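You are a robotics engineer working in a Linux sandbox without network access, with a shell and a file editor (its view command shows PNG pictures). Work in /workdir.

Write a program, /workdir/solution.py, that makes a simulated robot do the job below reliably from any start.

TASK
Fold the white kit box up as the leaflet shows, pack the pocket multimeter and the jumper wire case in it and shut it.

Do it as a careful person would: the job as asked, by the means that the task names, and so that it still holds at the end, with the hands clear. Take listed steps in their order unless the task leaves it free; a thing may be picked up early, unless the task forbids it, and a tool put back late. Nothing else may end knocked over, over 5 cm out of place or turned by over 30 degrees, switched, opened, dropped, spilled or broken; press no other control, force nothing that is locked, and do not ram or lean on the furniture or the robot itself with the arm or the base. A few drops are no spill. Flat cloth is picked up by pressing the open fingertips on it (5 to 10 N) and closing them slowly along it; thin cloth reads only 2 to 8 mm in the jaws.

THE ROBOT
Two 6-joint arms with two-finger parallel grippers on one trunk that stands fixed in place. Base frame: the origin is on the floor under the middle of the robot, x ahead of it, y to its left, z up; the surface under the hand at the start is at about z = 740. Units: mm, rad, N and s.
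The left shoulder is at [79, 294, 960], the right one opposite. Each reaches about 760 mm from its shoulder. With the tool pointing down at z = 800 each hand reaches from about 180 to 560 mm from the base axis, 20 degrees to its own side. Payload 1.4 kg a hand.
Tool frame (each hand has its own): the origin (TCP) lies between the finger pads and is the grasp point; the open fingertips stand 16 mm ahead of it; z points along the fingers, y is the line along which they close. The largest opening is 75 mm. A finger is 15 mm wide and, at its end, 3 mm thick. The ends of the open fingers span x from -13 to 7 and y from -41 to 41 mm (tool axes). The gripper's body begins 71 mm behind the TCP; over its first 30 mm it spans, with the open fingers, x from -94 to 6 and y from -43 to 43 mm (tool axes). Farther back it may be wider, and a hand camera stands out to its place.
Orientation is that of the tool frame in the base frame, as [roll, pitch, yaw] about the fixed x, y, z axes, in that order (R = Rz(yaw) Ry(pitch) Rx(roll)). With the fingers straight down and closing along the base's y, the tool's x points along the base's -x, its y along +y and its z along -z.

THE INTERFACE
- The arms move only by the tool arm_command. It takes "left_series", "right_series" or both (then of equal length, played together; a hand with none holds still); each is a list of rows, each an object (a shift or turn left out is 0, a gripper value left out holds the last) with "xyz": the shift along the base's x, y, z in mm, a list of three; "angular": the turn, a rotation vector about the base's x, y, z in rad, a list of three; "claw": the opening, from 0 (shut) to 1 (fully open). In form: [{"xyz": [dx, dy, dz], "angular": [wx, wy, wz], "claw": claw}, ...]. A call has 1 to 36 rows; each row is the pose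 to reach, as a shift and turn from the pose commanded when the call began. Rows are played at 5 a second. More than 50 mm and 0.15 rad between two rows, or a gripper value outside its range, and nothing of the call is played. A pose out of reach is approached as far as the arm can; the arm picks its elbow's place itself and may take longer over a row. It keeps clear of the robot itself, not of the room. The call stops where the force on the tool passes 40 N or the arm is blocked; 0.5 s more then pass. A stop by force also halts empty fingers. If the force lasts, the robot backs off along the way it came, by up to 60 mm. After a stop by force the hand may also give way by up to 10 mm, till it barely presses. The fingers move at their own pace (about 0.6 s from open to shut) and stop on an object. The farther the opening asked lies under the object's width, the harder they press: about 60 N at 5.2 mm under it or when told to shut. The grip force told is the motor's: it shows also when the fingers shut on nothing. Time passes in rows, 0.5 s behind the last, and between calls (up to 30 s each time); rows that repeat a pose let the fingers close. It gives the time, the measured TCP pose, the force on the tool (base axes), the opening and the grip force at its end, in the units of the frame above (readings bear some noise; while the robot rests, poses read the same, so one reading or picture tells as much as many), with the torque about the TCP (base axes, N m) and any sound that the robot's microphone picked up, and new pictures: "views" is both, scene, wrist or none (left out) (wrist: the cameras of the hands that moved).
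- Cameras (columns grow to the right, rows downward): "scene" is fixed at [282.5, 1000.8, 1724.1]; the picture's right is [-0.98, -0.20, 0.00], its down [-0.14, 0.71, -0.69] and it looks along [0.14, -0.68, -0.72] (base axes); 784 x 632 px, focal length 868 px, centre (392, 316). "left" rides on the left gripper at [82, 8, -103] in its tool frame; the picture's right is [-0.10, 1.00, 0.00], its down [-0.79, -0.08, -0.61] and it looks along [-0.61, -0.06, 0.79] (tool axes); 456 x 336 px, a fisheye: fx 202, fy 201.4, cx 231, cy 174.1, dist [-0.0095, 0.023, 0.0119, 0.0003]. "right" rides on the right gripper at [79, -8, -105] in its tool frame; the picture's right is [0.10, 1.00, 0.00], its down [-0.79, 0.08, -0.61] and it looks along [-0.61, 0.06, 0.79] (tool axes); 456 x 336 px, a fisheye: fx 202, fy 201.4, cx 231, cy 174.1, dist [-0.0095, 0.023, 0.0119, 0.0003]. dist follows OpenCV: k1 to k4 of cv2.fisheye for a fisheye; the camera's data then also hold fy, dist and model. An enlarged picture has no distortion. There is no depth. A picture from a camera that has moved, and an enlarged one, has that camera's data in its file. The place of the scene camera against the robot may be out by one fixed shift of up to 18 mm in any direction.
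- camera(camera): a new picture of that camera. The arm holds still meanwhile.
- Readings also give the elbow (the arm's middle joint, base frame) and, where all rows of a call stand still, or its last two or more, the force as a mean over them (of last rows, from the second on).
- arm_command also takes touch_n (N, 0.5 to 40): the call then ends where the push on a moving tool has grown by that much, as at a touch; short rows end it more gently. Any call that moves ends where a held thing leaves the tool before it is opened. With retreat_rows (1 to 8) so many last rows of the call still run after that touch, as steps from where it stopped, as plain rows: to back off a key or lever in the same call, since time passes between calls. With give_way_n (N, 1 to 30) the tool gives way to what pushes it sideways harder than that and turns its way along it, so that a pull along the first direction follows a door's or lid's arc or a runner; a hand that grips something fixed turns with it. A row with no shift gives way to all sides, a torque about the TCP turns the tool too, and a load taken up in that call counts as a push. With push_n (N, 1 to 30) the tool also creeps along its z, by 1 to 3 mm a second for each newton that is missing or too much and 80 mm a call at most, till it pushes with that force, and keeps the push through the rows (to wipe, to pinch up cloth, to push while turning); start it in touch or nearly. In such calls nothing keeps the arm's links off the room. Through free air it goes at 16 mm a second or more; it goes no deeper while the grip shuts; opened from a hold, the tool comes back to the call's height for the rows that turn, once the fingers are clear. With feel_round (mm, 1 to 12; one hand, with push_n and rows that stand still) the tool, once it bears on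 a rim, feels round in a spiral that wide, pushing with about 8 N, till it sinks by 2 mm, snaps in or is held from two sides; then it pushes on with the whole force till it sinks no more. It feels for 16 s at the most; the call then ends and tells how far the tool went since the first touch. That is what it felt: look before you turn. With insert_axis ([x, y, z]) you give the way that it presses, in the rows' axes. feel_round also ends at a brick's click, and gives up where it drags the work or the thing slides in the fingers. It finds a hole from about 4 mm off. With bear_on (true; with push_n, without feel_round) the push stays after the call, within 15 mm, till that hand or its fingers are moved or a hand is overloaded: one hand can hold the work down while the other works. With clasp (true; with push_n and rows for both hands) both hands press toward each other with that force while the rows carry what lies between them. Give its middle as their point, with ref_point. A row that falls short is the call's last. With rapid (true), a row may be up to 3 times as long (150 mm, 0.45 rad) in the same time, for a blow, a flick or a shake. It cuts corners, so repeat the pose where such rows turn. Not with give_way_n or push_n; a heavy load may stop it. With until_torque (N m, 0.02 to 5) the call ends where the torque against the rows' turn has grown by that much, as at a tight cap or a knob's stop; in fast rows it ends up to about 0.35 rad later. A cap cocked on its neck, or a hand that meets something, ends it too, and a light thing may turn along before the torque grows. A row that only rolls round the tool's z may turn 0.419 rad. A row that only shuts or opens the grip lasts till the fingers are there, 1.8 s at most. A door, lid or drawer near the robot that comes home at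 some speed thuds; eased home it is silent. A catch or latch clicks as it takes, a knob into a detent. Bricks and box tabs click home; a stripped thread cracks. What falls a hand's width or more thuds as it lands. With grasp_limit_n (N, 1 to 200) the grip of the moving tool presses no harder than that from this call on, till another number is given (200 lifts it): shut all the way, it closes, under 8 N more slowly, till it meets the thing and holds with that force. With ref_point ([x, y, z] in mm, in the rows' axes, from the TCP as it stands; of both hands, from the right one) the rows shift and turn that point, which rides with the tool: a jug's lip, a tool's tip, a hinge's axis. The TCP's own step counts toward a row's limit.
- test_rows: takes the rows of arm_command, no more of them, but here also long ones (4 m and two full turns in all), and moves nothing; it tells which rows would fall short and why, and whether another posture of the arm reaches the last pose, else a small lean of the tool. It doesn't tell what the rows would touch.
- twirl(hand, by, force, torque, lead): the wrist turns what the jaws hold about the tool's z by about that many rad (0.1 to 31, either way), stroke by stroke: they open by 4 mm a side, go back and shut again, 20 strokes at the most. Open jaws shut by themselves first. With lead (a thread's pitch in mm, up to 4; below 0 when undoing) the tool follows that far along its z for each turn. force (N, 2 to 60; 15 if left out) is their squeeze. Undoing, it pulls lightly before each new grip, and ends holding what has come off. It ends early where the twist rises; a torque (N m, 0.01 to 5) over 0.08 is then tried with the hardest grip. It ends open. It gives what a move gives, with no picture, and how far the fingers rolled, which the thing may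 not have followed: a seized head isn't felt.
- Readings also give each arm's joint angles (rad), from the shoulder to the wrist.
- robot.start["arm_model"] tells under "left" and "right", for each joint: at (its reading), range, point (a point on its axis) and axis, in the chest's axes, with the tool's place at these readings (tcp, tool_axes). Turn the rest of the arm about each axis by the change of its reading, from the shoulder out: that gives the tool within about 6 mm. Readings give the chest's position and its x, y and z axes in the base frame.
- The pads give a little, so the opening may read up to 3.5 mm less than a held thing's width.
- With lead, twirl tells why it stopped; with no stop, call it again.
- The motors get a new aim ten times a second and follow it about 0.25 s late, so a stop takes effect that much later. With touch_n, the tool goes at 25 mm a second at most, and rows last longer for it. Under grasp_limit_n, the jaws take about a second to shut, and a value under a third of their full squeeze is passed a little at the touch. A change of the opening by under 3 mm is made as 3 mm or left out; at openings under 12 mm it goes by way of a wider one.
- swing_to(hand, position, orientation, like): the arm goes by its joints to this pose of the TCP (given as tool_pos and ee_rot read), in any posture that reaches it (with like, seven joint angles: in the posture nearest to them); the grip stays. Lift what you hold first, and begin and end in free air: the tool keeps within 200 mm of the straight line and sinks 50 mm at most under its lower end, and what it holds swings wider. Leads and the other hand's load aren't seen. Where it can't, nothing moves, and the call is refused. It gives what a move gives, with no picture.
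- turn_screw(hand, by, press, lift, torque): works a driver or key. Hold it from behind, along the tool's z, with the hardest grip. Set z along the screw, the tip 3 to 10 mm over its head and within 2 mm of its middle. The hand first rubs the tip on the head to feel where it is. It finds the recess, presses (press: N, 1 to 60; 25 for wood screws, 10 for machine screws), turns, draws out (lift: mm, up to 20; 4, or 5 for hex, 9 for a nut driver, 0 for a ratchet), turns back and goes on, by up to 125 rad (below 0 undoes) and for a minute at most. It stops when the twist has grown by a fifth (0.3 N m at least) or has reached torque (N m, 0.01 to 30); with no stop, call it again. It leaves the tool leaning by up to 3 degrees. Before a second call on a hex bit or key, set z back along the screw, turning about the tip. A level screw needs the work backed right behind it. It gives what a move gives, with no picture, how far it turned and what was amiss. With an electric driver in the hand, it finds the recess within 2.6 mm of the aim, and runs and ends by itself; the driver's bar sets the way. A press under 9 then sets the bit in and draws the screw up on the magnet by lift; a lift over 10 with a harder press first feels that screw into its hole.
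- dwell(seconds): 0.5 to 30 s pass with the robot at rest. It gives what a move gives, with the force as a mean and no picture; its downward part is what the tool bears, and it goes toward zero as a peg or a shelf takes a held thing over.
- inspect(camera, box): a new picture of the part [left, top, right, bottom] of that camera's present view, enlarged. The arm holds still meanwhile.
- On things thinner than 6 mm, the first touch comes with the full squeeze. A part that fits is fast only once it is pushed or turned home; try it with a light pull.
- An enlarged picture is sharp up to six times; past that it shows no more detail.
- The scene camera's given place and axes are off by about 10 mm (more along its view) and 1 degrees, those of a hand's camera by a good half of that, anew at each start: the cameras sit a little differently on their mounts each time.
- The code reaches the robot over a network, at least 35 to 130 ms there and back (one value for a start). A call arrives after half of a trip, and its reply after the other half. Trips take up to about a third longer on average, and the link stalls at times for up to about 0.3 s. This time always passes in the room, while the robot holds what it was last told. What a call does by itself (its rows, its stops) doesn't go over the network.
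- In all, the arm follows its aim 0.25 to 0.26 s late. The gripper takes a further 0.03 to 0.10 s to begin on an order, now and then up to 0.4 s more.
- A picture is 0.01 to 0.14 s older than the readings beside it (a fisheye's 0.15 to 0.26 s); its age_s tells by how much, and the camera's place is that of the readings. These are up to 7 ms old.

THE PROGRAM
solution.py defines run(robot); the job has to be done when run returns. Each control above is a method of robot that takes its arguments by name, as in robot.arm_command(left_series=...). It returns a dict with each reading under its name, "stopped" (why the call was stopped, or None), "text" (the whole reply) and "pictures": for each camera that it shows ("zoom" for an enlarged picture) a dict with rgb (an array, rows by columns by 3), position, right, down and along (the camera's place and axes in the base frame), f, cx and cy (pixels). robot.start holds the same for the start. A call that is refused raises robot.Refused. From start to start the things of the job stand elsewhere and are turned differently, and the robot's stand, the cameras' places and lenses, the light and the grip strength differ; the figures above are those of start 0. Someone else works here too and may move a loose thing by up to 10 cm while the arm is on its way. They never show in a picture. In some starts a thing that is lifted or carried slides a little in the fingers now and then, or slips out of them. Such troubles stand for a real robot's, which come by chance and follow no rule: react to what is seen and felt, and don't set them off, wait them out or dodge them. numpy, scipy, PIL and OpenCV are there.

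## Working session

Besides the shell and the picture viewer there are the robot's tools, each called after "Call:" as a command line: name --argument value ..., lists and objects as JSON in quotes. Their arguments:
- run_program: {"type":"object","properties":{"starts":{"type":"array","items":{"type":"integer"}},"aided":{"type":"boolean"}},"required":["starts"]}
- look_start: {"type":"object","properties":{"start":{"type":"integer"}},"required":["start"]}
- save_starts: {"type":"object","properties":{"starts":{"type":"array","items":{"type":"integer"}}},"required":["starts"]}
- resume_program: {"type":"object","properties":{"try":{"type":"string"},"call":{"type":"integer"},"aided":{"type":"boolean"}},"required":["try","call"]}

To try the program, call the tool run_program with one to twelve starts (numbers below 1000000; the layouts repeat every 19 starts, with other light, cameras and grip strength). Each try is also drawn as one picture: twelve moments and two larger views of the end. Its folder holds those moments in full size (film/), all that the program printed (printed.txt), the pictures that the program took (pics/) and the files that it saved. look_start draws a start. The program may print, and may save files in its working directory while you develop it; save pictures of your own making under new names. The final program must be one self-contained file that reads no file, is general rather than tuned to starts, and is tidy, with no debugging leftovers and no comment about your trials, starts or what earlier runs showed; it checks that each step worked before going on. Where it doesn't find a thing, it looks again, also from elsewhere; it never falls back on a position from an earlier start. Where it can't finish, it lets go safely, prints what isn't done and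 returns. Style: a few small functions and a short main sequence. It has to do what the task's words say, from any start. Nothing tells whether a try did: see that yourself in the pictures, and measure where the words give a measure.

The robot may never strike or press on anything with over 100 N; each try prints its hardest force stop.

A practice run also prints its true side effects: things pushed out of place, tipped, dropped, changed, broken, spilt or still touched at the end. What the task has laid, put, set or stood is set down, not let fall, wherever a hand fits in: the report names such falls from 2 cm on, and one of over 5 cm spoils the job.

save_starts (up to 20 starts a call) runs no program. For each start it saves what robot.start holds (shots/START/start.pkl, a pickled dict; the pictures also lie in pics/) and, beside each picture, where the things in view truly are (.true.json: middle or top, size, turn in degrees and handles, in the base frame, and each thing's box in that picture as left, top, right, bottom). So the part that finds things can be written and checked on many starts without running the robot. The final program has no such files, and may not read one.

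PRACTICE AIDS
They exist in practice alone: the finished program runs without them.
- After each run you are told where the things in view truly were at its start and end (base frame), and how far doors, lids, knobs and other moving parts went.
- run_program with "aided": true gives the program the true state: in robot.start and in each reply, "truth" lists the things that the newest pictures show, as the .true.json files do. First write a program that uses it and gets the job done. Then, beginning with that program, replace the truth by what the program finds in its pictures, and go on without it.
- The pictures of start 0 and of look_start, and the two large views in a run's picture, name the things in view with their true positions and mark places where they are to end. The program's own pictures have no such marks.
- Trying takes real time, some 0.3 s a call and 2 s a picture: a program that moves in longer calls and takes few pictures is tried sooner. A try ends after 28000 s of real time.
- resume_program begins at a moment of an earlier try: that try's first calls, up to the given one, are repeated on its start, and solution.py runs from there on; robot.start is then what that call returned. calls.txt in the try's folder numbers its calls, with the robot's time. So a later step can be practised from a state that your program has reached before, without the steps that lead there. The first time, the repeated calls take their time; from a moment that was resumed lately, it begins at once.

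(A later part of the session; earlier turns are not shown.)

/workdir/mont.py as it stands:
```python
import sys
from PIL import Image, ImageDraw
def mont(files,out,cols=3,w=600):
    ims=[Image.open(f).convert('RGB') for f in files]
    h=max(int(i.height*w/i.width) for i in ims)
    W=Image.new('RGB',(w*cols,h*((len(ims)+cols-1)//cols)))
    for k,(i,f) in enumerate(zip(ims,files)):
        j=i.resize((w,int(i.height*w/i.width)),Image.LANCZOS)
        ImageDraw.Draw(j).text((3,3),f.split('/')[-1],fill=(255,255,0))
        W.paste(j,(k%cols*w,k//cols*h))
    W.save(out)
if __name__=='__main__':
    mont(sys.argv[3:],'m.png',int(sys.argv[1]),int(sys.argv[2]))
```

View /workdir/m.png

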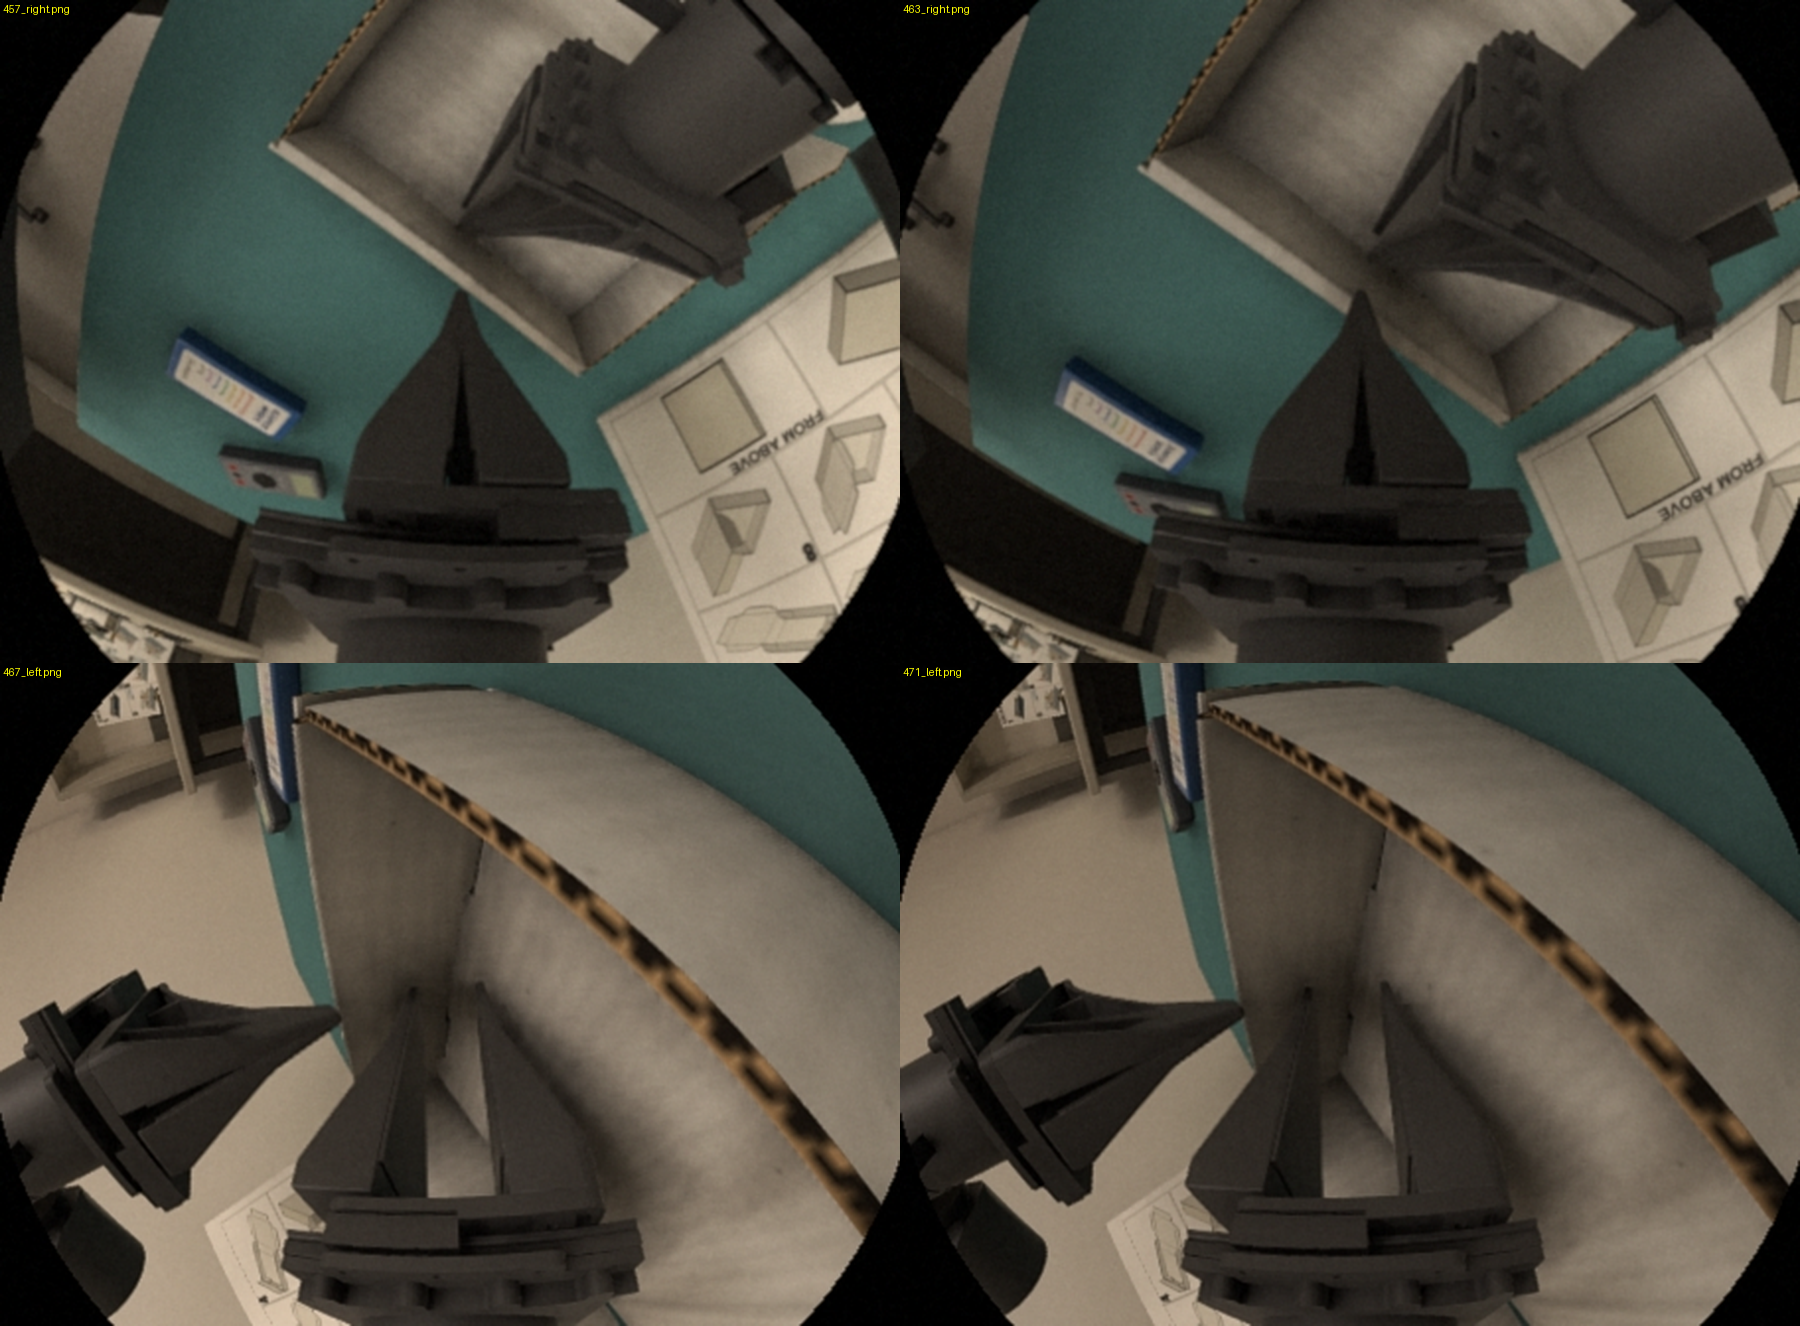

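```bash
cd /workdir; for s in 0 2 6 12 16; do echo S$s; grep -B3 -A4 "heard" runs/089_start$s/log.txt | cut -c1-190 | head -14; done; echo; grep -E "ear|side" runs/089_start5/log.txt | grep -v '^ ' | cut -c1-200; grep -l "heard.*click" runs/0[5-8]*/log.txt | tr '\n' ' '
```

```text
S0
 [872.5] propped l [-51. -63.9 -1.1][-51. -71.6 9.3] e[-1.1 -0.4 -6.7][ 1.6 -0.2 0.4] w12.9 F[ 0 2 18] t | d2,2,0.7 wt=58
 plan press the wall home 0 0 0 -55 25.0 strain
 look 55 112/113s1 375,59,-2.7 rs=93 ls=90 rfe=91 lfe=91 rbe=-28 lbe=-21 fw=93 wt=60 iw=120 | d2,1,0.5 rs=90
TEXT heard: click, click
 [886.9] press r [ -9.6 -73. 40.8][ -9.6 -73. 40.8] e[ -5.5 -5.4 -12.2][-1.5 1.3 0.4] w0.0 F[ 0 0 24] t[0 0 0 0 0 0] | d2,1,0.5 rs=90 wt=82 iw=98
 plan look z[0.01,0.26,-0.97]x[-0.05,-0.96,-0.26] 25.0 strain
[900.2] #56 lock_front front wall 167/182s1 166/182s1 > fw=89 wt=78 iw=101 375,58,-2.3 | d2,1,0.1 
 plan fold the left back ear left -27.0 90.0 -1 20 150 21.1 joints
S2
 [824.4] propped l [-51.5 -58.8 -1.7][-48.2 -67.7 7.4] e[-3.9 3.1 -6.9][1.3 0.5 0.2] w13.1 F[ 0 4 21] t | d0,2,1.0 wt=70 iw=110
 plan press the wall home -45 0 0 -55 22.2 arm
 look 47 126/136s2 386,59,0.1 rs=92 ls=91 rfe=91 lfe=88 rbe=-32 lbe=-44 fw=95 wt=59 iw=120 | d0,2,0.4 fw=90 wt=74 iw=105
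TEXT heard: click, click
 [840.4] press r [-53.6 -73.5 40.8][-53.6 -73.5 40.8] e[ -4.6 -6. -12.1][-1.4 0.9 -0.1] w0.0 F[-1 2 23] t[0 0 0 0 0 1] | d0,2,0.5 fw=90 wt=91 iw=89
 plan look z[-0.0,0.26,-0.97]x[0.0,-0.97,-0.26] 25.0 strain
[854.3] #48 lock_front front wall 122/122s1 123/123s0 > fw=89 wt=78 iw=101 387,60,-0.0 | d-1,0,0.6 wt=90 iw=89
 plan fold the left back ear left -27.0 98.0 -1 55 150 22.9 joints
S6
 look 59 107/109s1 376,59,-1.9 rs=91 ls=90 rfe=88 lfe=87 rbe=-20 lbe=-9 fw=92 wt=60 iw=120 | d5,-1,0.1 lfe=90
 [935.3] press r [ -9.9 -74.4 42.9][ -9.9 -74.4 42.9] e[ -5.8 -6.7 -10.1][-1.8 1.1 -0. ] w0.0 F[ 0 0 22] t[0 0 0 0 0 0] | d5,-1,0.1 wt=70 iw=109
 [936.7] push l [-53. -62.7 -2.5][-53. -72.3 10.5] e[-2.2 -0. -6.9][ 1.3 0.2 -0.2] w16.1 F[ 0 1 18] t | d5,-1,0.1 fw=90 wt=80 iw=100
TEXT heard: click, click
 [938.1] push l [-53. -60.4 -2.3][-52.9 -72.3 13.8] e[-2.1 1.1 -5.2][ 1.3 0.5 -0.2] w20.0 F[ 0 2 19] t | d5,-1,0.1 fw=90 wt=80 iw=100
 plan look z[0.01,0.26,-0.97]x[-0.03,-0.97,-0.26] 25.0 strain
[951.5] #60 lock_front front wall 149/160s1 152/160s0 > fw=90 wt=78 iw=101 376,59,-1.7 | d5,-0,-0.1 
 plan fold the left back ear left -27.0 90.0 -1 20 150 23.9 strain
S12
 [744.8] push l [-51.8 -61.5 -1.9][-52. -71.1 11.5] e[-1.7 1.3 -6.2][ 0.7 -0.4 -0.1] w16.5 F[ 0 2 18] t | d-4,-1,0.2 wt=70 iw=109
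 [746.2] push l [-52. -60.4 -2. ][-52.1 -71.6 13.9] e[-1.7 1.6 -5.2][ 0.2 0. -0.1] w19.4 F[ 0 2 19] t | d-4,-1,0.2 wt=70 iw=109
 [747.5] push l [-51.7 -60.2 -1.7][-51.8 -68.9 10.3] e[-1.5 3. -6.7][0.8 0.1 0.1] w14.8 F[ 1 2 19] t | d-4,-1,0.2 wt=70 iw=109
TEXT heard: click, click
 [748.9] push l [-51.5 -58.8 -1.9][-51.6 -72.3 17.5] e[-1.4 2.1 -3.4][-0.1 -0.1 0.2] w23.6 F[ 0 4 20] t | d-4,-1,0.2 wt=82 iw=98
 plan look z[0.01,0.26,-0.97]x[-0.04,-0.97,-0.26] 25.0 strain
[762.5] #46 lock_front front wall 153/173s1 153/171s0 > fw=90 wt=78 iw=101 379,56,-1.9 | d-4,-1,0.1 
 plan fold the left back ear left -27.0 90.0 -1 20 150 21.3 joints
S16
 look 43 100/101s1 377,57,-1.5 rs=92 ls=91 rfe=89 lfe=89 rbe=-32 lbe=-27 fw=92 wt=60 iw=120 | d3,-3,-0.2 wt=56
 [755.6] press r [ -9.4 -72.5 43.1][ -9.4 -72.5 43.1] e[-5.4 -4.8 -9.8][-1.6 0.9 0.4] w0.0 F[ 1 1 25] t[0 0 0 0 0 0] | d3,-3,-0.2 wt=70 iw=108
 [757.2] push l [-54. -64.7 -0.9][-54. -73.7 11.6] e[-2.9 -0.4 -5.7][ 0.7 0.3 -0.1] w15.4 F[ 0 1 20] t | d3,-3,-0.2 wt=70 iw=108
TEXT heard: click, click
 [758.7] push l [-53.7 -62.8 -1.3][-53.7 -74.6 15.1] e[-2.6 0.2 -4.2][0.6 0.5 0. ] w20.2 F[-1 2 20] t | d3,-3,-0.2 wt=80 iw=100
 plan look z[0.01,0.26,-0.97]x[-0.03,-0.97,-0.26] 25.0 strain
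[772.6] #44 lock_front front wall 164/181s1 164/181s0 > fw=90 wt=78 iw=101 378,56,-1.3 | d3,-1,-0.4 
 plan fold the left back ear left -27.0 98.0 -1 40 150 23.4 strain

[113.7] #12 nip right side 97/103s1 97/103s0 > rs=19 303,27,2.3 | d2,-3,0.2 
[158.3] #14 nip right side 98/104s1 97/104s1 > rs=25 301,27,1.7 | d1,-3,0.2 
[209.6] #16 bend right side 103/115s1 103/115s0 > rs=89 rfe=-14 rbe=-15 298,27,2.3 | d2,-3,0.0 
[251.5] #20 aside jumper wire case  > 298,27,2.3 | d2,-3,-0.0 
[313.8] #24 nip left side 177/189s1 176/189s0 > 381,56,-2.1 | d1,-2,0.2 ls=1
[355.7] #26 nip left side 189/207s1 188/207s1 > ls=6 380,54,-2.0 | d2,1,0.2 
[402.5] #28 nip left side 185/206s1 185/205s0 > ls=19 381,54,-2.2 | d2,1,0.1 
[465.8] #30 bend left side 184/207s5 183/205s1 > ls=96 lfe=-44 lbe=-43 381,55,-2.4 | d1,-1,0.3 
[518.6] #32 fold_ear right front ear 165/187s2 164/186s1 > rfe=88 380,55,-2.0 | d3,-0,-0.0 
plan fold the left front ear right 27.0 -75.0 1 55 150 1.8 joints
[563.6] #34 fold_ear left front ear 145/171s6 142/171s2 > ls=94 lfe=56 383,57,3.0 | d6,2,0.4 ls=91 rfe=86
[609.9] #36 fold_ear left front ear 164/184s2 162/184s1 > lfe=88 386,58,3.2 | d3,1,0.1 rfe=86
runs/084_start15/log.txt runs/085_start1/log.txt runs/089_start0/log.txt runs/089_start12/log.txt runs/089_start16/log.txt runs/089_start2/log.txt runs/089_start6/log.txt 
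```

```bash
cd /workdir; grep -B8 -A6 "STOP" runs/089_start1/log.txt | cut -c1-260 | head -60; grep -h "STOP" runs/089_start*/log.txt | cut -c1-200 | head -40
```

```text
 look 43 110/130s1 374,54,2.5 rs=89 ls=94 rfe=88 lfe=90 rbe=-18 lbe=-34 wt=10 iw=13 | d1,1,0.3 wt=6 iw=20
 [748.5]  pinched r [ -7.9 -131.8 35.3][ -7.9 -134.1 35.1] e[-1.2 -1.4 -1.7][0.2 0.6 0.1] w2.3 F[1 0 0] t 
 [758.6] peak r [ -6.9 -76.6 83.6][ -6.9 -78.9 84. ] e[-0.4 -0.2 -3.3][-0.5 0.1 0.1] w2.3 F[-1 -5 -2] t | d1,3,0.2 z746.0 fw=80 wt=6 iw=12 bw=3
 plan look z[-0.01,0.26,-0.97]x[0.04,-0.97,-0.26] 25.0 strain
[769.8] #44 raise_front front wall 202/239s1 205/239s1 > fw=42 iw=20 374,55,2.7 | d1,1,0.0 wt=6
 plan roll the wall over right 45 -24 1 8.7 arm
 look 45 123/212s2 372,53,2.5 rs=88 ls=93 rfe=88 lfe=90 rbe=-19 lbe=-35 fw=43 wt=9 iw=19 | d3,3,0.3 wt=6
 [783.3] over r [-46.3 -50.1 34.7][-46.2 -98.2 34.3] e[-1.2 2.3 -3. ][0.5 0.3 0.1] w48.1 F[-1 -1 5] t | d3,3,0.3 fw=89 wt=27 iw=94
STOP 789.8  ['; short by 7.0 mm and 0.017 rad)'] 5/5 q [ 48  36 117  20 104  41] dq [ 0  6  3  2 -1 -1] gap 69 F [-3  0 19]
STOP 792.3  ['; short by 7.0 mm and 0.017 rad)'] 6/6 q [ 48  36 117  20 104  41] dq [ 0  6  3  2 -1 -1] gap 69 F [-4  0 20]
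STOP 794.9  ['; short by 7.0 mm and 0.017 rad)'] 6/6 q [ 48  36 117  20 104  41] dq [ 0  6  3  2 -1 -1] gap 69 F [-3  0 19]
PRINT Trying again, as the right hand is held up.
 plan look z[-0.01,0.26,-0.97]x[0.04,-0.96,-0.26] 25.0 strain
[808.4] #46 lock_front front wall 185/220s4 193/220s2 > fw=49 wt=44 iw=49 362,48,1.9 | d-4,-8,-0.2 fw=89 wt=32 iw=70
 plan roll the wall over right -45 0 1 5.9 arm
 plan hold the box z[0.02,-0.71,-0.71]x[-1.0,-0.03,0.0] 20.5 right back ear
PRINT Trying again, as the box is not where it was.
STOP 451.6  ['; short by 0.0 mm and 0.052 rad)'] 1/2 q [ 55  73  57  62  71 -37] dq [ 1  7  3 -7  1 -1] gap 69 F [2 1 2]
STOP 1110.4 row 2 (left hand): the arm was blocked (hand on something outsid [] 2/2 q [ 11  40 123  15  87 -79] dq [ 0  5  4 14 -6  3] gap 131 F [1 0 0]
STOP 1170.9  ['; short by 5.0 mm and 0.017 rad)'] 25/26 q [-35   0  86  75  90  -1] dq [-32  -8  20 -12 -31 -25] gap 120 F [-4 -1 -3]
STOP 789.8  ['; short by 7.0 mm and 0.017 rad)'] 5/5 q [ 48  36 117  20 104  41] dq [ 0  6  3  2 -1 -1] gap 69 F [-3  0 19]
STOP 792.3  ['; short by 7.0 mm and 0.017 rad)'] 6/6 q [ 48  36 117  20 104  41] dq [ 0  6  3  2 -1 -1] gap 69 F [-4  0 20]
STOP 794.9  ['; short by 7.0 mm and 0.017 rad)'] 6/6 q [ 48  36 117  20 104  41] dq [ 0  6  3  2 -1 -1] gap 69 F [-3  0 19]
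STOP 930.2 row 30 (left hand): the arm was blocked (hand on something outsi [] 30/30 q [ 11  39 126  12  88 -78] dq [ 0  5  4 15 -6  3] gap 130 F [0 1 2]
STOP 963.8 row 2 (left hand): the arm was blocked (hand on something outsid [] 2/2 q [ 12  39 125  12  88 -77] dq [ 0  5  5 13 -6  3] gap 131 F [2 0 0]
STOP 978.3 row 2 (left hand): the arm was blocked (hand on something outsid [] 2/2 q [ 12  39 125  13  88 -78] dq [ 0  5  4 14 -6  3] gap 134 F [1 0 0]
STOP 1042.5  [' short by 24.0 mm and 0.105 rad)'] 25/26 q [-35  -1  88  75  90  -3] dq [-36 -12  23 -12 -33 -25] gap 143 F [-1 -1 -2]
STOP 958.4 row 2 (left hand): the arm was blocked (hand on something outsid [] 2/2 q [ 12  40 124  13  89 -80] dq [ 1  5  4 15 -6  4] gap 138 F [1 0 0]
STOP 1022.8  [' short by 22.0 mm and 0.105 rad)'] 25/26 q [-34   1  87  76  93   3] dq [-33 -11  21 -11 -30 -23] gap 130 F [1 0 1]
STOP 130.7 row 3 (left hand): the force on the tool passed its limit at 40  [] 3/3 q [ 27  54  93  42  84 -59] dq [ 0  6  4 -6 -4  0] gap 62 F [1 0 1]
STOP 277.5 row 3 (left hand): the force on the tool passed its limit at 40  [] 3/3 q [ 53  39 118  29  86 -37] dq [ 0  5  3 -3 -5  0] gap 48 F [ 2 -1 -1]
STOP 311.8 row 3 (left hand): the force on the tool passed its limit at 40  [] 3/3 q [ 53  39 119  29  86 -37] dq [ 0  6  3 -3 -5  0] gap 51 F [0 0 0]
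STOP 328.7  ['; short by 0.0 mm and 0.122 rad)'] 1/2 q [ 43  55  90  54  74 -52] dq [ -1   5   2 -14   2  -3] gap 62 F [-1  0  2]
STOP 358.1 row 3 (left hand): the force on the tool passed its limit at 40  [] 3/18 q [ 52  40 117  31  85 -38] dq [ 0  6  1 -1 -7  0] gap 50 F [ 0 -1  1]
STOP 372.7  ['; short by 0.0 mm and 0.105 rad)'] 1/2 q [ 43  55  89  54  74 -52] dq [  0   5   1 -12   1  -3] gap 59 F [-1  0  0]
STOP 388.0  ['; short by 0.0 mm and 0.122 rad)'] 1/2 q [ 43  55  89  54  74 -52] dq [  0   5   2 -14   0  -3] gap 61 F [-1  0  1]
STOP 1026.5 row 2 (left hand): the arm was blocked (hand on something outsid [] 2/2 q [ 10  42 121  17  88 -77] dq [ 0  5  5 14 -6  3] gap 131 F [0 0 0]
STOP 1078.1  ['m; short by 11.0 mm and 0.0 rad)'] 8/11 q [ 55  30 125 -12  87 -61] dq [ 0 -7  9 20 -1  4] gap 111 F [0 0 1]
STOP 289.9 row 3 (left hand): the force on the tool passed its limit at 40  [] 3/3 q [ 55  39 117  28  88 -33] dq [ 0  5  3 -2 -5  0] gap 51 F [ 1 -1  0]
STOP 295.9 row 12 (left hand): the force on the tool passed its limit at 40 [] 12/18 q [ 52  42 112  34  82 -37] dq [-1  6  1 -1 -8 -2] gap 48 F [0 0 1]
STOP 560.6 row 16 (right hand): the force on the tool passed its limit at 4 [] 16/20 q [ 55  73  57  61  71 -39] dq [  0   7   3 -11   3  -3] gap 76 F [1 1 0]
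STOP 399.5 row 4 (right hand): the force on the tool passed its limit at 40 [] 4/18 q [ 62  60  83  47  85 -22] dq [ 0  8  3 -3 -7  0] gap 74 F [0 1 0]
STOP 472.5  ['; short by 0.0 mm and 0.087 rad)'] 1/2 q [ 53  78  49  71  72 -37] dq [  0   7   2 -14   2  -3] gap 83 F [0 1 1]
STOP 474.6  ['); short by 16.0 mm and 0.0 rad)'] 4/4 q [ 53  67  43  92  69 -34] dq [ 0  0 -4  4  0  0] gap 18 F [0 1 0]
STOP 477.0  ['); short by 16.0 mm and 0.0 rad)'] 5/5 q [ 53  67  43  92  69 -34] dq [ 0 -1 -4  4  0  0] gap 20 F [-2 -2  0]
STOP 479.4  ['); short by 15.0 mm and 0.0 rad)'] 5/5 q [ 53  67  43  92  69 -34] dq [ 0  0 -4  4  0  0] gap 18 F [-1 -2 -1]
STOP 482.1  ['r); short by 9.0 mm and 0.0 rad)'] 1/6 q [ 53  69  42  92  69 -34] dq [ 0  1 -4  3  0  0] gap 11 F [-1  1  0]
STOP 652.5  ['); short by 12.0 mm and 0.0 rad)'] 3/4 q [ 33  22 128  32  72 119] dq [ 1  2  1 -3  0  2] gap 13 F [-2 -1  0]
STOP 654.5  ['); short by 12.0 mm and 0.0 rad)'] 3/4 q [ 33  22 128  32  72 119] dq [ 1  2  1 -3  0  1] gap 14 F [0 0 1]
STOP 656.4  ['); short by 12.0 mm and 0.0 rad)'] 3/4 q [ 33  22 128  32  72 119] dq [ 1  2  1 -3  0  1] gap 13 F [ 0 -1  1]
STOP 689.4  ['); short by 12.0 mm and 0.0 rad)'] 3/4 q [ 34  22 128  31  72 119] dq [ 1  2  1 -3  0  2] gap 14 F [0 0 1]
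STOP 691.4  ['); short by 13.0 mm and 0.0 rad)'] 3/4 q [ 34  22 128  31  72 119] dq [ 1  2  1 -3  0  2] gap 14 F [-1  0  1]
STOP 693.3  ['); short by 13.0 mm and 0.0 rad)'] 3/4 q [ 34  22 128  31  72 119] dq [ 1  2  1 -3  0  1] gap 13 F [0 0 0]
STOP 725.8  ['r); short by 9.0 mm and 0.0 rad)'] 3/4 q [ 33  23 127  32  72 119] dq [ 1  2  1 -3  0  1] gap 11 F [0 0 0]
STOP 727.8  ['); short by 11.0 mm and 0.0 rad)'] 3/4 q [ 33  23 127  32  72 119] dq [ 1  2  1 -3  0  1] gap 13 F [0 0 0]
STOP 730.0  [' short by 13.0 mm and 0.017 rad)'] 4/4 q [ 34  25 128  29  72 120] dq [ 1  2  1 -3  0  2] gap 14 F [0 0 0]
STOP 762.2  ['); short by 12.0 mm and 0.0 rad)'] 3/4 q [ 34  23 128  32  72 119] dq [ 1  2  1 -3  0  2] gap 14 F [ 1 -1  0]
```

```bash
cd /workdir; python mont.py 2 900 runs/089_start6/fit055.jpg runs/089_start6/fit054.jpg; grep -h -B1 -A1 "not where" runs/089_start*/log.txt | grep -v "^ \|^--" | cut -c1-200; ls runs/089_start1/fit0[4-6]*
```

```text
PRINT Trying again, as the box is not where it was.
PRINT Trying again, as the box is not where it was.
PRINT Trying again, as the box is not where it was.
runs/089_start1/fit040.jpg
runs/089_start1/fit041.jpg
runs/089_start1/fit042.jpg
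runs/089_start1/fit043.jpg
runs/089_start1/fit044.jpg
runs/089_start1/fit045.jpg
runs/089_start1/fit046.jpg
runs/089_start1/fit047.jpg
runs/089_start1/fit048.jpg
runs/089_start1/fit049.jpg
runs/089_start1/fit050.jpg
runs/089_start1/fit051.jpg
runs/089_start1/fit052.jpg
runs/089_start1/fit053.jpg
runs/089_start1/fit054.jpg
runs/089_start1/fit055.jpg
runs/089_start1/fit056.jpg
```

View /workdir/m.png

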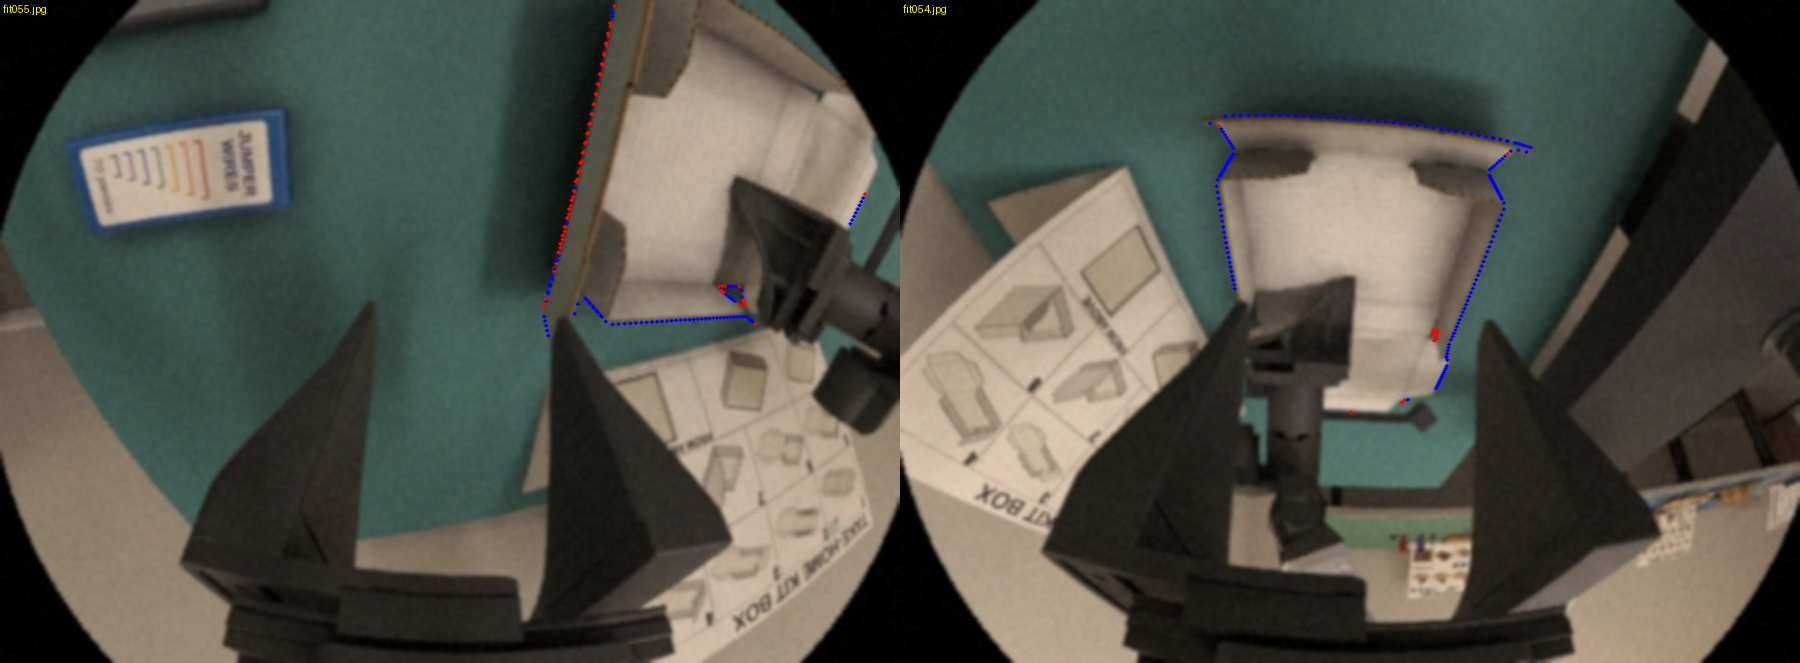

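```bash
cd /workdir; for s in 0 2 6 12 16; do echo S$s; grep -E "plan raise the .*(wing|flap)|STOP|^\[.*(wing|flap)" runs/089_start$s/log.txt | awk '/wing/{f=1} f' | cut -c1-170; done; grep -h "blocked" runs/089_start16/printed.txt runs/089_start16/log.txt | head -3; cat dev/dry.py; cat dev/fake.py
```

```text
S0
 plan raise the right lid wing left 65 0 -1 25.0 strain
[1041.6] #62 nip right lid wing 170/172s1 170/172s0 > rlw=10 374,56,-2.1 | d1,3,0.3 rlw=0
 plan raise the right lid wing left 65 0 -1 25.0 strain
[1071.2] #64 nip right lid wing 169/171s1 170/172s1 > 374,54,-2.3 | d1,4,0.5 fw=90 rlw=6
 plan raise the right lid wing left 65 0 -1 25.0 strain
STOP 1110.4 row 2 (left hand): the arm was blocked (hand on something outsid [] 2/2 q [ 11  40 123  15  87 -79] dq [ 0  5  4 14 -6  3] gap 131 F [1 0 0]
[1115.7] #66 nip right lid wing 164/167s2 165/167s2 > rlw=20 374,54,-2.3 | d2,5,0.5 lbe=88 fw=90 rlw=43
[1155.3] #68 bend right lid wing 172/176s8 171/174s2 > rlw=61 366,60,3.6 | d-1,5,1.0 rbe=87 lbe=87 rlw=96
STOP 1170.9  ['; short by 5.0 mm and 0.017 rad)'] 25/26 q [-35   0  86  75  90  -1] dq [-32  -8  20 -12 -31 -25] gap 120 F [-4 -1 -3]
[1251.8] #72 bend right lid wing 133/136s4 134/135s1 > rlw=66 378,58,-0.2 | d0,3,0.4 rbe=87 rlw=97
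[1290.7] #74 bend right lid wing 136/140s1 135/139s0 > rlw=102 377,59,0.8 | d1,3,0.3 rbe=87 fw=90 rlw=172
 plan raise the left lid wing left -80 0 1 17.2 stand
[1319.6] #76 nip left lid wing 134/135s1 135/136s0 > llw=10 377,60,0.7 | d1,3,0.3 rbe=87 fw=90 rlw=172 llw=6
 plan raise the left lid wing left -80 0 1 17.2 stand
[1364.1] #78 nip left lid wing 133/135s1 133/136s1 > llw=21 377,59,1.0 | d1,3,0.1 rbe=87 fw=90 rlw=172 llw=18
[1411.6] #80 bend left lid wing 130/132s4 131/133s1 > llw=67 376,58,0.2 | d2,3,0.3 rbe=87 fw=90 rlw=172
[1458.2] #82 bend left lid wing 133/134s1 133/134s0 > llw=103 377,58,-0.2 | d1,3,0.4 rbe=87 fw=90
 plan raise the lid flap left 0 0 -1 25.0 strain
[1505.4] #84 nip lid flap 167/172s1 168/173s0 > lfp=26 377,59,-0.3 | d1,2,0.5 rbe=87 fw=90 lfp=46
[1549.8] #86 bend_flap lid flap 157/160s1 156/159s0 > lfp=76 377,59,-0.4 | d1,2,0.6 rbe=87 fw=90 lfp=127
 plan raise the lid right lid wing left 40 38 1 25.0 strain
S2
 plan raise the right lid wing left 65 0 -1 24.0 leaflet
[988.4] #54 nip right lid wing 180/182s1 176/180s2 > rlw=12 386,58,-0.1 | d0,2,0.6 fw=89 wt=90 iw=89 rlw=9
 plan raise the right lid wing left 65 0 -1 25.0 strain
STOP 1026.5 row 2 (left hand): the arm was blocked (hand on something outsid [] 2/2 q [ 10  42 121  17  88 -77] dq [ 0  5  5 14 -6  3] gap 131 F [0 0 0]
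[1031.9] #56 nip right lid wing 180/183s2 181/183s2 > rlw=22 386,57,-0.0 | d0,3,0.7 lbe=88 fw=89 wt=90 iw=89 rlw=49
[1073.1] #58 bend right lid wing 180/182s8 180/182s4 180/182s1 > rlw=61 377,67,7.1 | d0,2,0.5 lbe=87 fw=89 wt=90 iw=89
STOP 1078.1  ['m; short by 11.0 mm and 0.0 rad)'] 8/11 q [ 55  30 125 -12  87 -61] dq [ 0 -7  9 20 -1  4] gap 111 F [0 0 1]
[1156.9] #62 bend right lid wing 145/146s1 145/146s0 > rlw=102 381,56,-0.2 | d1,2,0.6 rbe=87 lbe=87 wt=90 iw=90 rlw=172
 plan raise the left lid wing left -65 0 1 21.3 stand
[1199.5] #64 nip left lid wing 147/148s1 146/149s0 > llw=20 381,56,-0.0 | d1,1,0.3 rbe=87 lbe=87 wt=90 iw=90 rlw=172
[1246.7] #66 bend left lid wing 140/144s1 140/144s0 > llw=103 381,56,-0.7 | d1,1,0.6 rbe=87 lbe=87 fw=89 wt=90 iw=90
 plan raise the lid flap left 0 0 -1 25.0 strain
[1294.8] #68 nip lid flap 182/182s1 183/183s0 > lfp=21 381,57,-0.7 | d1,0,0.6 rbe=86 lbe=87 fw=89 wt=90 iw=90 lfp=40
[1338.4] #70 bend_flap lid flap 180/181s1 180/181s1 > lfp=74 382,57,-0.6 | d1,0,0.5 rbe=86 lbe=87 fw=89 wt=89 iw=90 lfp=126
 plan raise the lid right lid wing left 40 38 1 22.8 joints
S6
 plan raise the right lid wing left 80 0 -1 14.9 leaflet
[1089.9] #66 nip right lid wing 178/179s1 178/179s0 > rlw=7 376,57,-1.7 | d4,2,-0.1 rlw=0
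 plan raise the right lid wing left 80 0 -1 15.4 leaflet
[1121.5] #68 nip right lid wing 178/181s1 178/181s0 > 376,57,-1.7 | d5,2,-0.0 rlw=0
 plan raise the right lid wing left 80 0 -1 15.3 leaflet
[1151.4] #70 nip right lid wing 178/179s1 178/180s1 > 377,57,-1.6 | d4,2,-0.1 rlw=0
 plan raise the right lid wing left 80 0 -1 15.4 leaflet
[1182.8] #72 nip right lid wing 180/183s1 180/183s0 > 377,57,-1.6 | d4,1,-0.2 lbe=87 rlw=0
 plan raise the right lid wing left 80 0 -1 15.1 leaflet
[1213.7] #74 nip right lid wing 178/179s1 178/180s0 > 377,57,-1.6 | d5,1,-0.2 rbe=87 lbe=87 rlw=1
S12
 plan raise the right lid wing left 65 0 -1 25.0 strain
[905.9] #52 nip right lid wing 177/181s1 180/182s1 > rlw=14 379,55,-2.1 | d-4,0,0.4 rlw=2
 plan raise the right lid wing left 65 0 -1 25.0 strain
STOP 930.2 row 30 (left hand): the arm was blocked (hand on something outsi [] 30/30 q [ 11  39 126  12  88 -78] dq [ 0  5  4 15 -6  3] gap 130 F [0 1 2]
[936.7] #54 nip right lid wing 174/177s1 174/177s2 > rlw=11 379,55,-2.4 | d-4,1,0.5 fw=90
 plan raise the right lid wing left 65 0 -1 25.0 strain
STOP 963.8 row 2 (left hand): the arm was blocked (hand on something outsid [] 2/2 q [ 12  39 125  12  88 -77] dq [ 0  5  5 13 -6  3] gap 131 F [2 0 0]
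STOP 978.3 row 2 (left hand): the arm was blocked (hand on something outsid [] 2/2 q [ 12  39 125  13  88 -78] dq [ 0  5  4 14 -6  3] gap 134 F [1 0 0]
[983.7] #56 nip right lid wing 175/178s2 172/178s1 > rlw=21 378,53,-1.8 | d-4,2,0.5 rbe=87 fw=90 rlw=46
[1024.8] #58 bend right lid wing 32/176s3 147/161s7 125/130s1 > rlw=41 337,53,4.7 | d-7,1,0.5 rs=91 rbe=87
STOP 1042.5  [' short by 24.0 mm and 0.105 rad)'] 25/26 q [-35  -1  88  75  90  -3] dq [-36 -12  23 -12 -33 -25] gap 143 F [-1 -1 -2]
[1130.8] #62 bend right lid wing 131/137s4 130/135s1 > rlw=66 369,59,0.7 | d-7,1,0.9 rbe=87 lbe=87 rlw=96
[1214.0] #66 bend right lid wing 155/173s1 157/175s0 > rlw=104 377,57,-0.5 | d-8,1,0.5 rbe=87 fw=90 rlw=172
 plan raise the left lid wing left -80 0 1 15.1 stand
[1298.1] #70 nip left lid wing 155/160s1 155/160s0 > llw=7 380,57,-1.0 | d-8,-0,0.5 rbe=87 fw=90
 plan raise the left lid wing left -80 0 1 13.3 stand
[1340.2] #72 nip left lid wing 141/160s1 141/160s0 > llw=22 380,58,-0.9 | d-7,-1,0.4 rbe=87 fw=90 llw=17
[1390.1] #74 bend left lid wing 148/149s4 149/149s0 > llw=67 380,56,-1.3 | d-7,0,0.2 rbe=87 fw=90
[1436.0] #76 bend left lid wing 148/152s1 147/152s0 > llw=103 380,56,-1.6 | d-7,0,0.4 rbe=87 fw=90
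 plan raise the lid flap left 0 0 -1 25.0 strain
[1481.8] #78 nip lid flap 200/202s1 201/203s0 > lfp=23 381,57,-1.6 | d-8,-1,0.4 rbe=87 fw=90 lfp=46
[1525.4] #80 bend_flap lid flap 188/188s1 188/188s0 > lfp=76 380,56,-1.6 | d-7,-0,0.3 rbe=87 fw=90 lfp=127
 plan raise the lid right lid wing left 40 38 1 25.0 strain
S16
 plan raise the right lid wing left 65 0 -1 25.0 strain
[918.5] #50 nip right lid wing 167/172s1 168/171s1 > rlw=14 378,55,-1.5 | d3,-0,-0.3 rlw=2
 plan raise the right lid wing left 65 0 -1 25.0 strain
STOP 958.4 row 2 (left hand): the arm was blocked (hand on something outsid [] 2/2 q [ 12  40 124  13  89 -80] dq [ 1  5  4 15 -6  4] gap 138 F [1 0 0]
[964.0] #52 nip right lid wing 166/171s2 169/171s2 > rlw=23 378,53,-1.8 | d2,1,-0.0 rlw=43
[1005.1] #54 bend right lid wing 175/177s8 170/171s5 171/172s1 > rlw=59 370,61,6.0 | d1,-1,-0.2 rbe=87 lbe=87 rlw=95
STOP 1022.8  [' short by 22.0 mm and 0.105 rad)'] 25/26 q [-34   1  87  76  93   3] dq [-33 -11  21 -11 -30 -23] gap 130 F [1 0 1]
[1114.4] #58 bend right lid wing 133/136s4 132/136s1 > rlw=67 381,60,0.4 | d2,0,0.0 rbe=87 rlw=97
[1156.5] #60 bend right lid wing 136/138s1 136/137s0 > rlw=102 379,62,1.7 | d2,-1,-0.2 rbe=87 rlw=172
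 plan raise the left lid wing left -80 0 1 18.6 stand
[1188.1] #62 nip left lid wing 138/139s1 137/138s1 > 378,62,1.7 | d3,-1,-0.2 rbe=87 rlw=172
 plan raise the left lid wing left -80 0 1 17.9 stand
[1218.3] #64 nip left lid wing 138/139s1 137/138s1 > 379,62,1.9 | d3,-1,-0.4 rbe=87 rlw=172
 plan raise the left lid wing left -80 0 1 17.9 stand
[1248.9] #66 nip left lid wing 138/138s1 138/138s1 > 378,63,1.8 | d3,-2,-0.2 rbe=87 lbe=87 rlw=172
 plan raise the left lid wing left -80 0 1 17.9 stand
[1278.6] #68 nip left lid wing 139/140s1 139/140s0 > 378,62,1.8 | d3,-1,-0.2 rbe=86 lbe=87 fw=90 rlw=172
 plan raise the left lid wing left -80 0 1 17.7 stand
[1308.5] #70 nip left lid wing 138/139s1 138/139s1 > 378,63,1.8 | d3,-2,-0.3 rbe=86 lbe=87 rlw=172
STOP 958.4 row 2 (left hand): the arm was blocked (hand on something outsid [] 2/2 q [ 12  40 124  13  89 -80] dq [ 1  5  4 15 -6  4] gap 138 F [1 0 0]
exec(open('/workdir/dev/fake.py').read())
OUT=[]
def debug(*a):
    if str(a[0])[0]!=' ': OUT.append(' '.join(str(fmt(x)) for x in a))
def print_(*a): OUT.append(' '.join(a))
def debug_done(rig,what):
    if what=='carried': OUT.append('carried '+place_of(rig.box))
    if 'aside' in what: OUT.append(what+describe(rig.things[what[6:]].frame))
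def one(n):
    global print
    p=print; print=print_; OUT.clear(); t=time.time(); rig=layout(n)
    try: job(rig)
    except Failed as e: OUT.append('FAILED '+str(e))
    print=p
    return f'{n} ({time.time()-t:.0f}s): '+'; '.join(list(dict.fromkeys(OUT)))
if __name__=='__main__':
    from multiprocessing import Pool
    for r in Pool(2).imap(one,eval(sys.argv[1])): print(r[:600],flush=True)
# offline stand-in for the robot: follows commands exactly, takes no pictures
exec(open('/workdir/dev/aid.py').read())
START=pickle.load(open('/workdir/shots/15/start.pkl','rb'))
class Fake:
    Refused=KeyError
    def __init__(s): s.start=START; s.r={**START,'text':'time'}; s.rows=0; s.calls=0; s.limit=0; s.item=2
    def arm_command(s,**k):
        s.calls+=1; s.limit=k.get('grasp_limit_n',s.limit)
        for h in HANDS:
            if h+'_series' in k:
                r=k[h+'_series'][-1]; s.rows+=len(k[h+'_series'])
                s.r[h+'_tool_pos']=np.array(s.r[h+'_tool_pos'])+r['xyz']
                s.r[h+'_ee_rot']=(Rotation.from_rotvec(r['angular'])*Rotation.from_euler('xyz',s.r[h+'_ee_rot'])).as_euler('xyz')
                s.r[h+'_gripper_width']=max({10:45,30:52}.get(s.limit,6.5),r['claw']*75)
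        return {**s.r,'text':'heard: click' if s.r['left_gripper_width']==22 else 'time'}
    def dwell(s,**k): return s.r
PEEK[0]=False
def debug_reply(rig,reply): rig.reply=reply
def look(rig,hand): pass
def Picture(rig,hand): pass
def find_item(*a): return True
def spot(*a): return True
def gone(*a): return False
def face_of(*a): return None
def slid(*a): return np.eye(4)
class Picture:
    def __init__(s,*a): pass
def overview(rig,names=()): vantage(rig,rig.worker,apply(rig.box.frame,(0,0.7*np.mean([np.mean(PANELS[n].outline,0)[1] for n in names] or [60]),0)),330)
def fake_rig(x,y,yaw):
    rig=Rig(Fake()); RIG[0]=rig; rig.belief.reset(PLACE_PART,(x,y,yaw),1); rig.table=np.array([(100,-500),(800,-500),(800,700),(100,700)],float); rig.park('left'); rig.park('right'); return rig
LEAF={0:(613,254,-13,190,-392),1:(564,104,10,153,-494),2:(560,256,-6,149,-401),3:(694,226,-3,292,-296),4:(705,202,-5,288,-449),5:(603,153,-5,192,-494),6:(554,190,6,152,-398),7:(552,194,-4,153,-443),8:(607,160,-3,148,-407),9:(692,136,7,236,-443),15:(635,175,11,200,-430)}
def layout(n):
    T={t['name']:t for t in json.load(open(f'/workdir/shots/{n}/pics/000_scene.true.json'))['things']}; P=lambda k:(*T[k]['centre'][:2],T[k]['yaw'])
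    rig=fake_rig(*P('white kit box')); x,y,a,near,end=LEAF[n]
    rig.things={'leaflet':leaflet_at(on_table(x,y,a)),**{k:item_at(k,on_table(*P(k))) for k in ITEM_SIZES}}
    rig.table=np.array([(near,end),(800,end),(800,700),(near,700)],float); return rig
```

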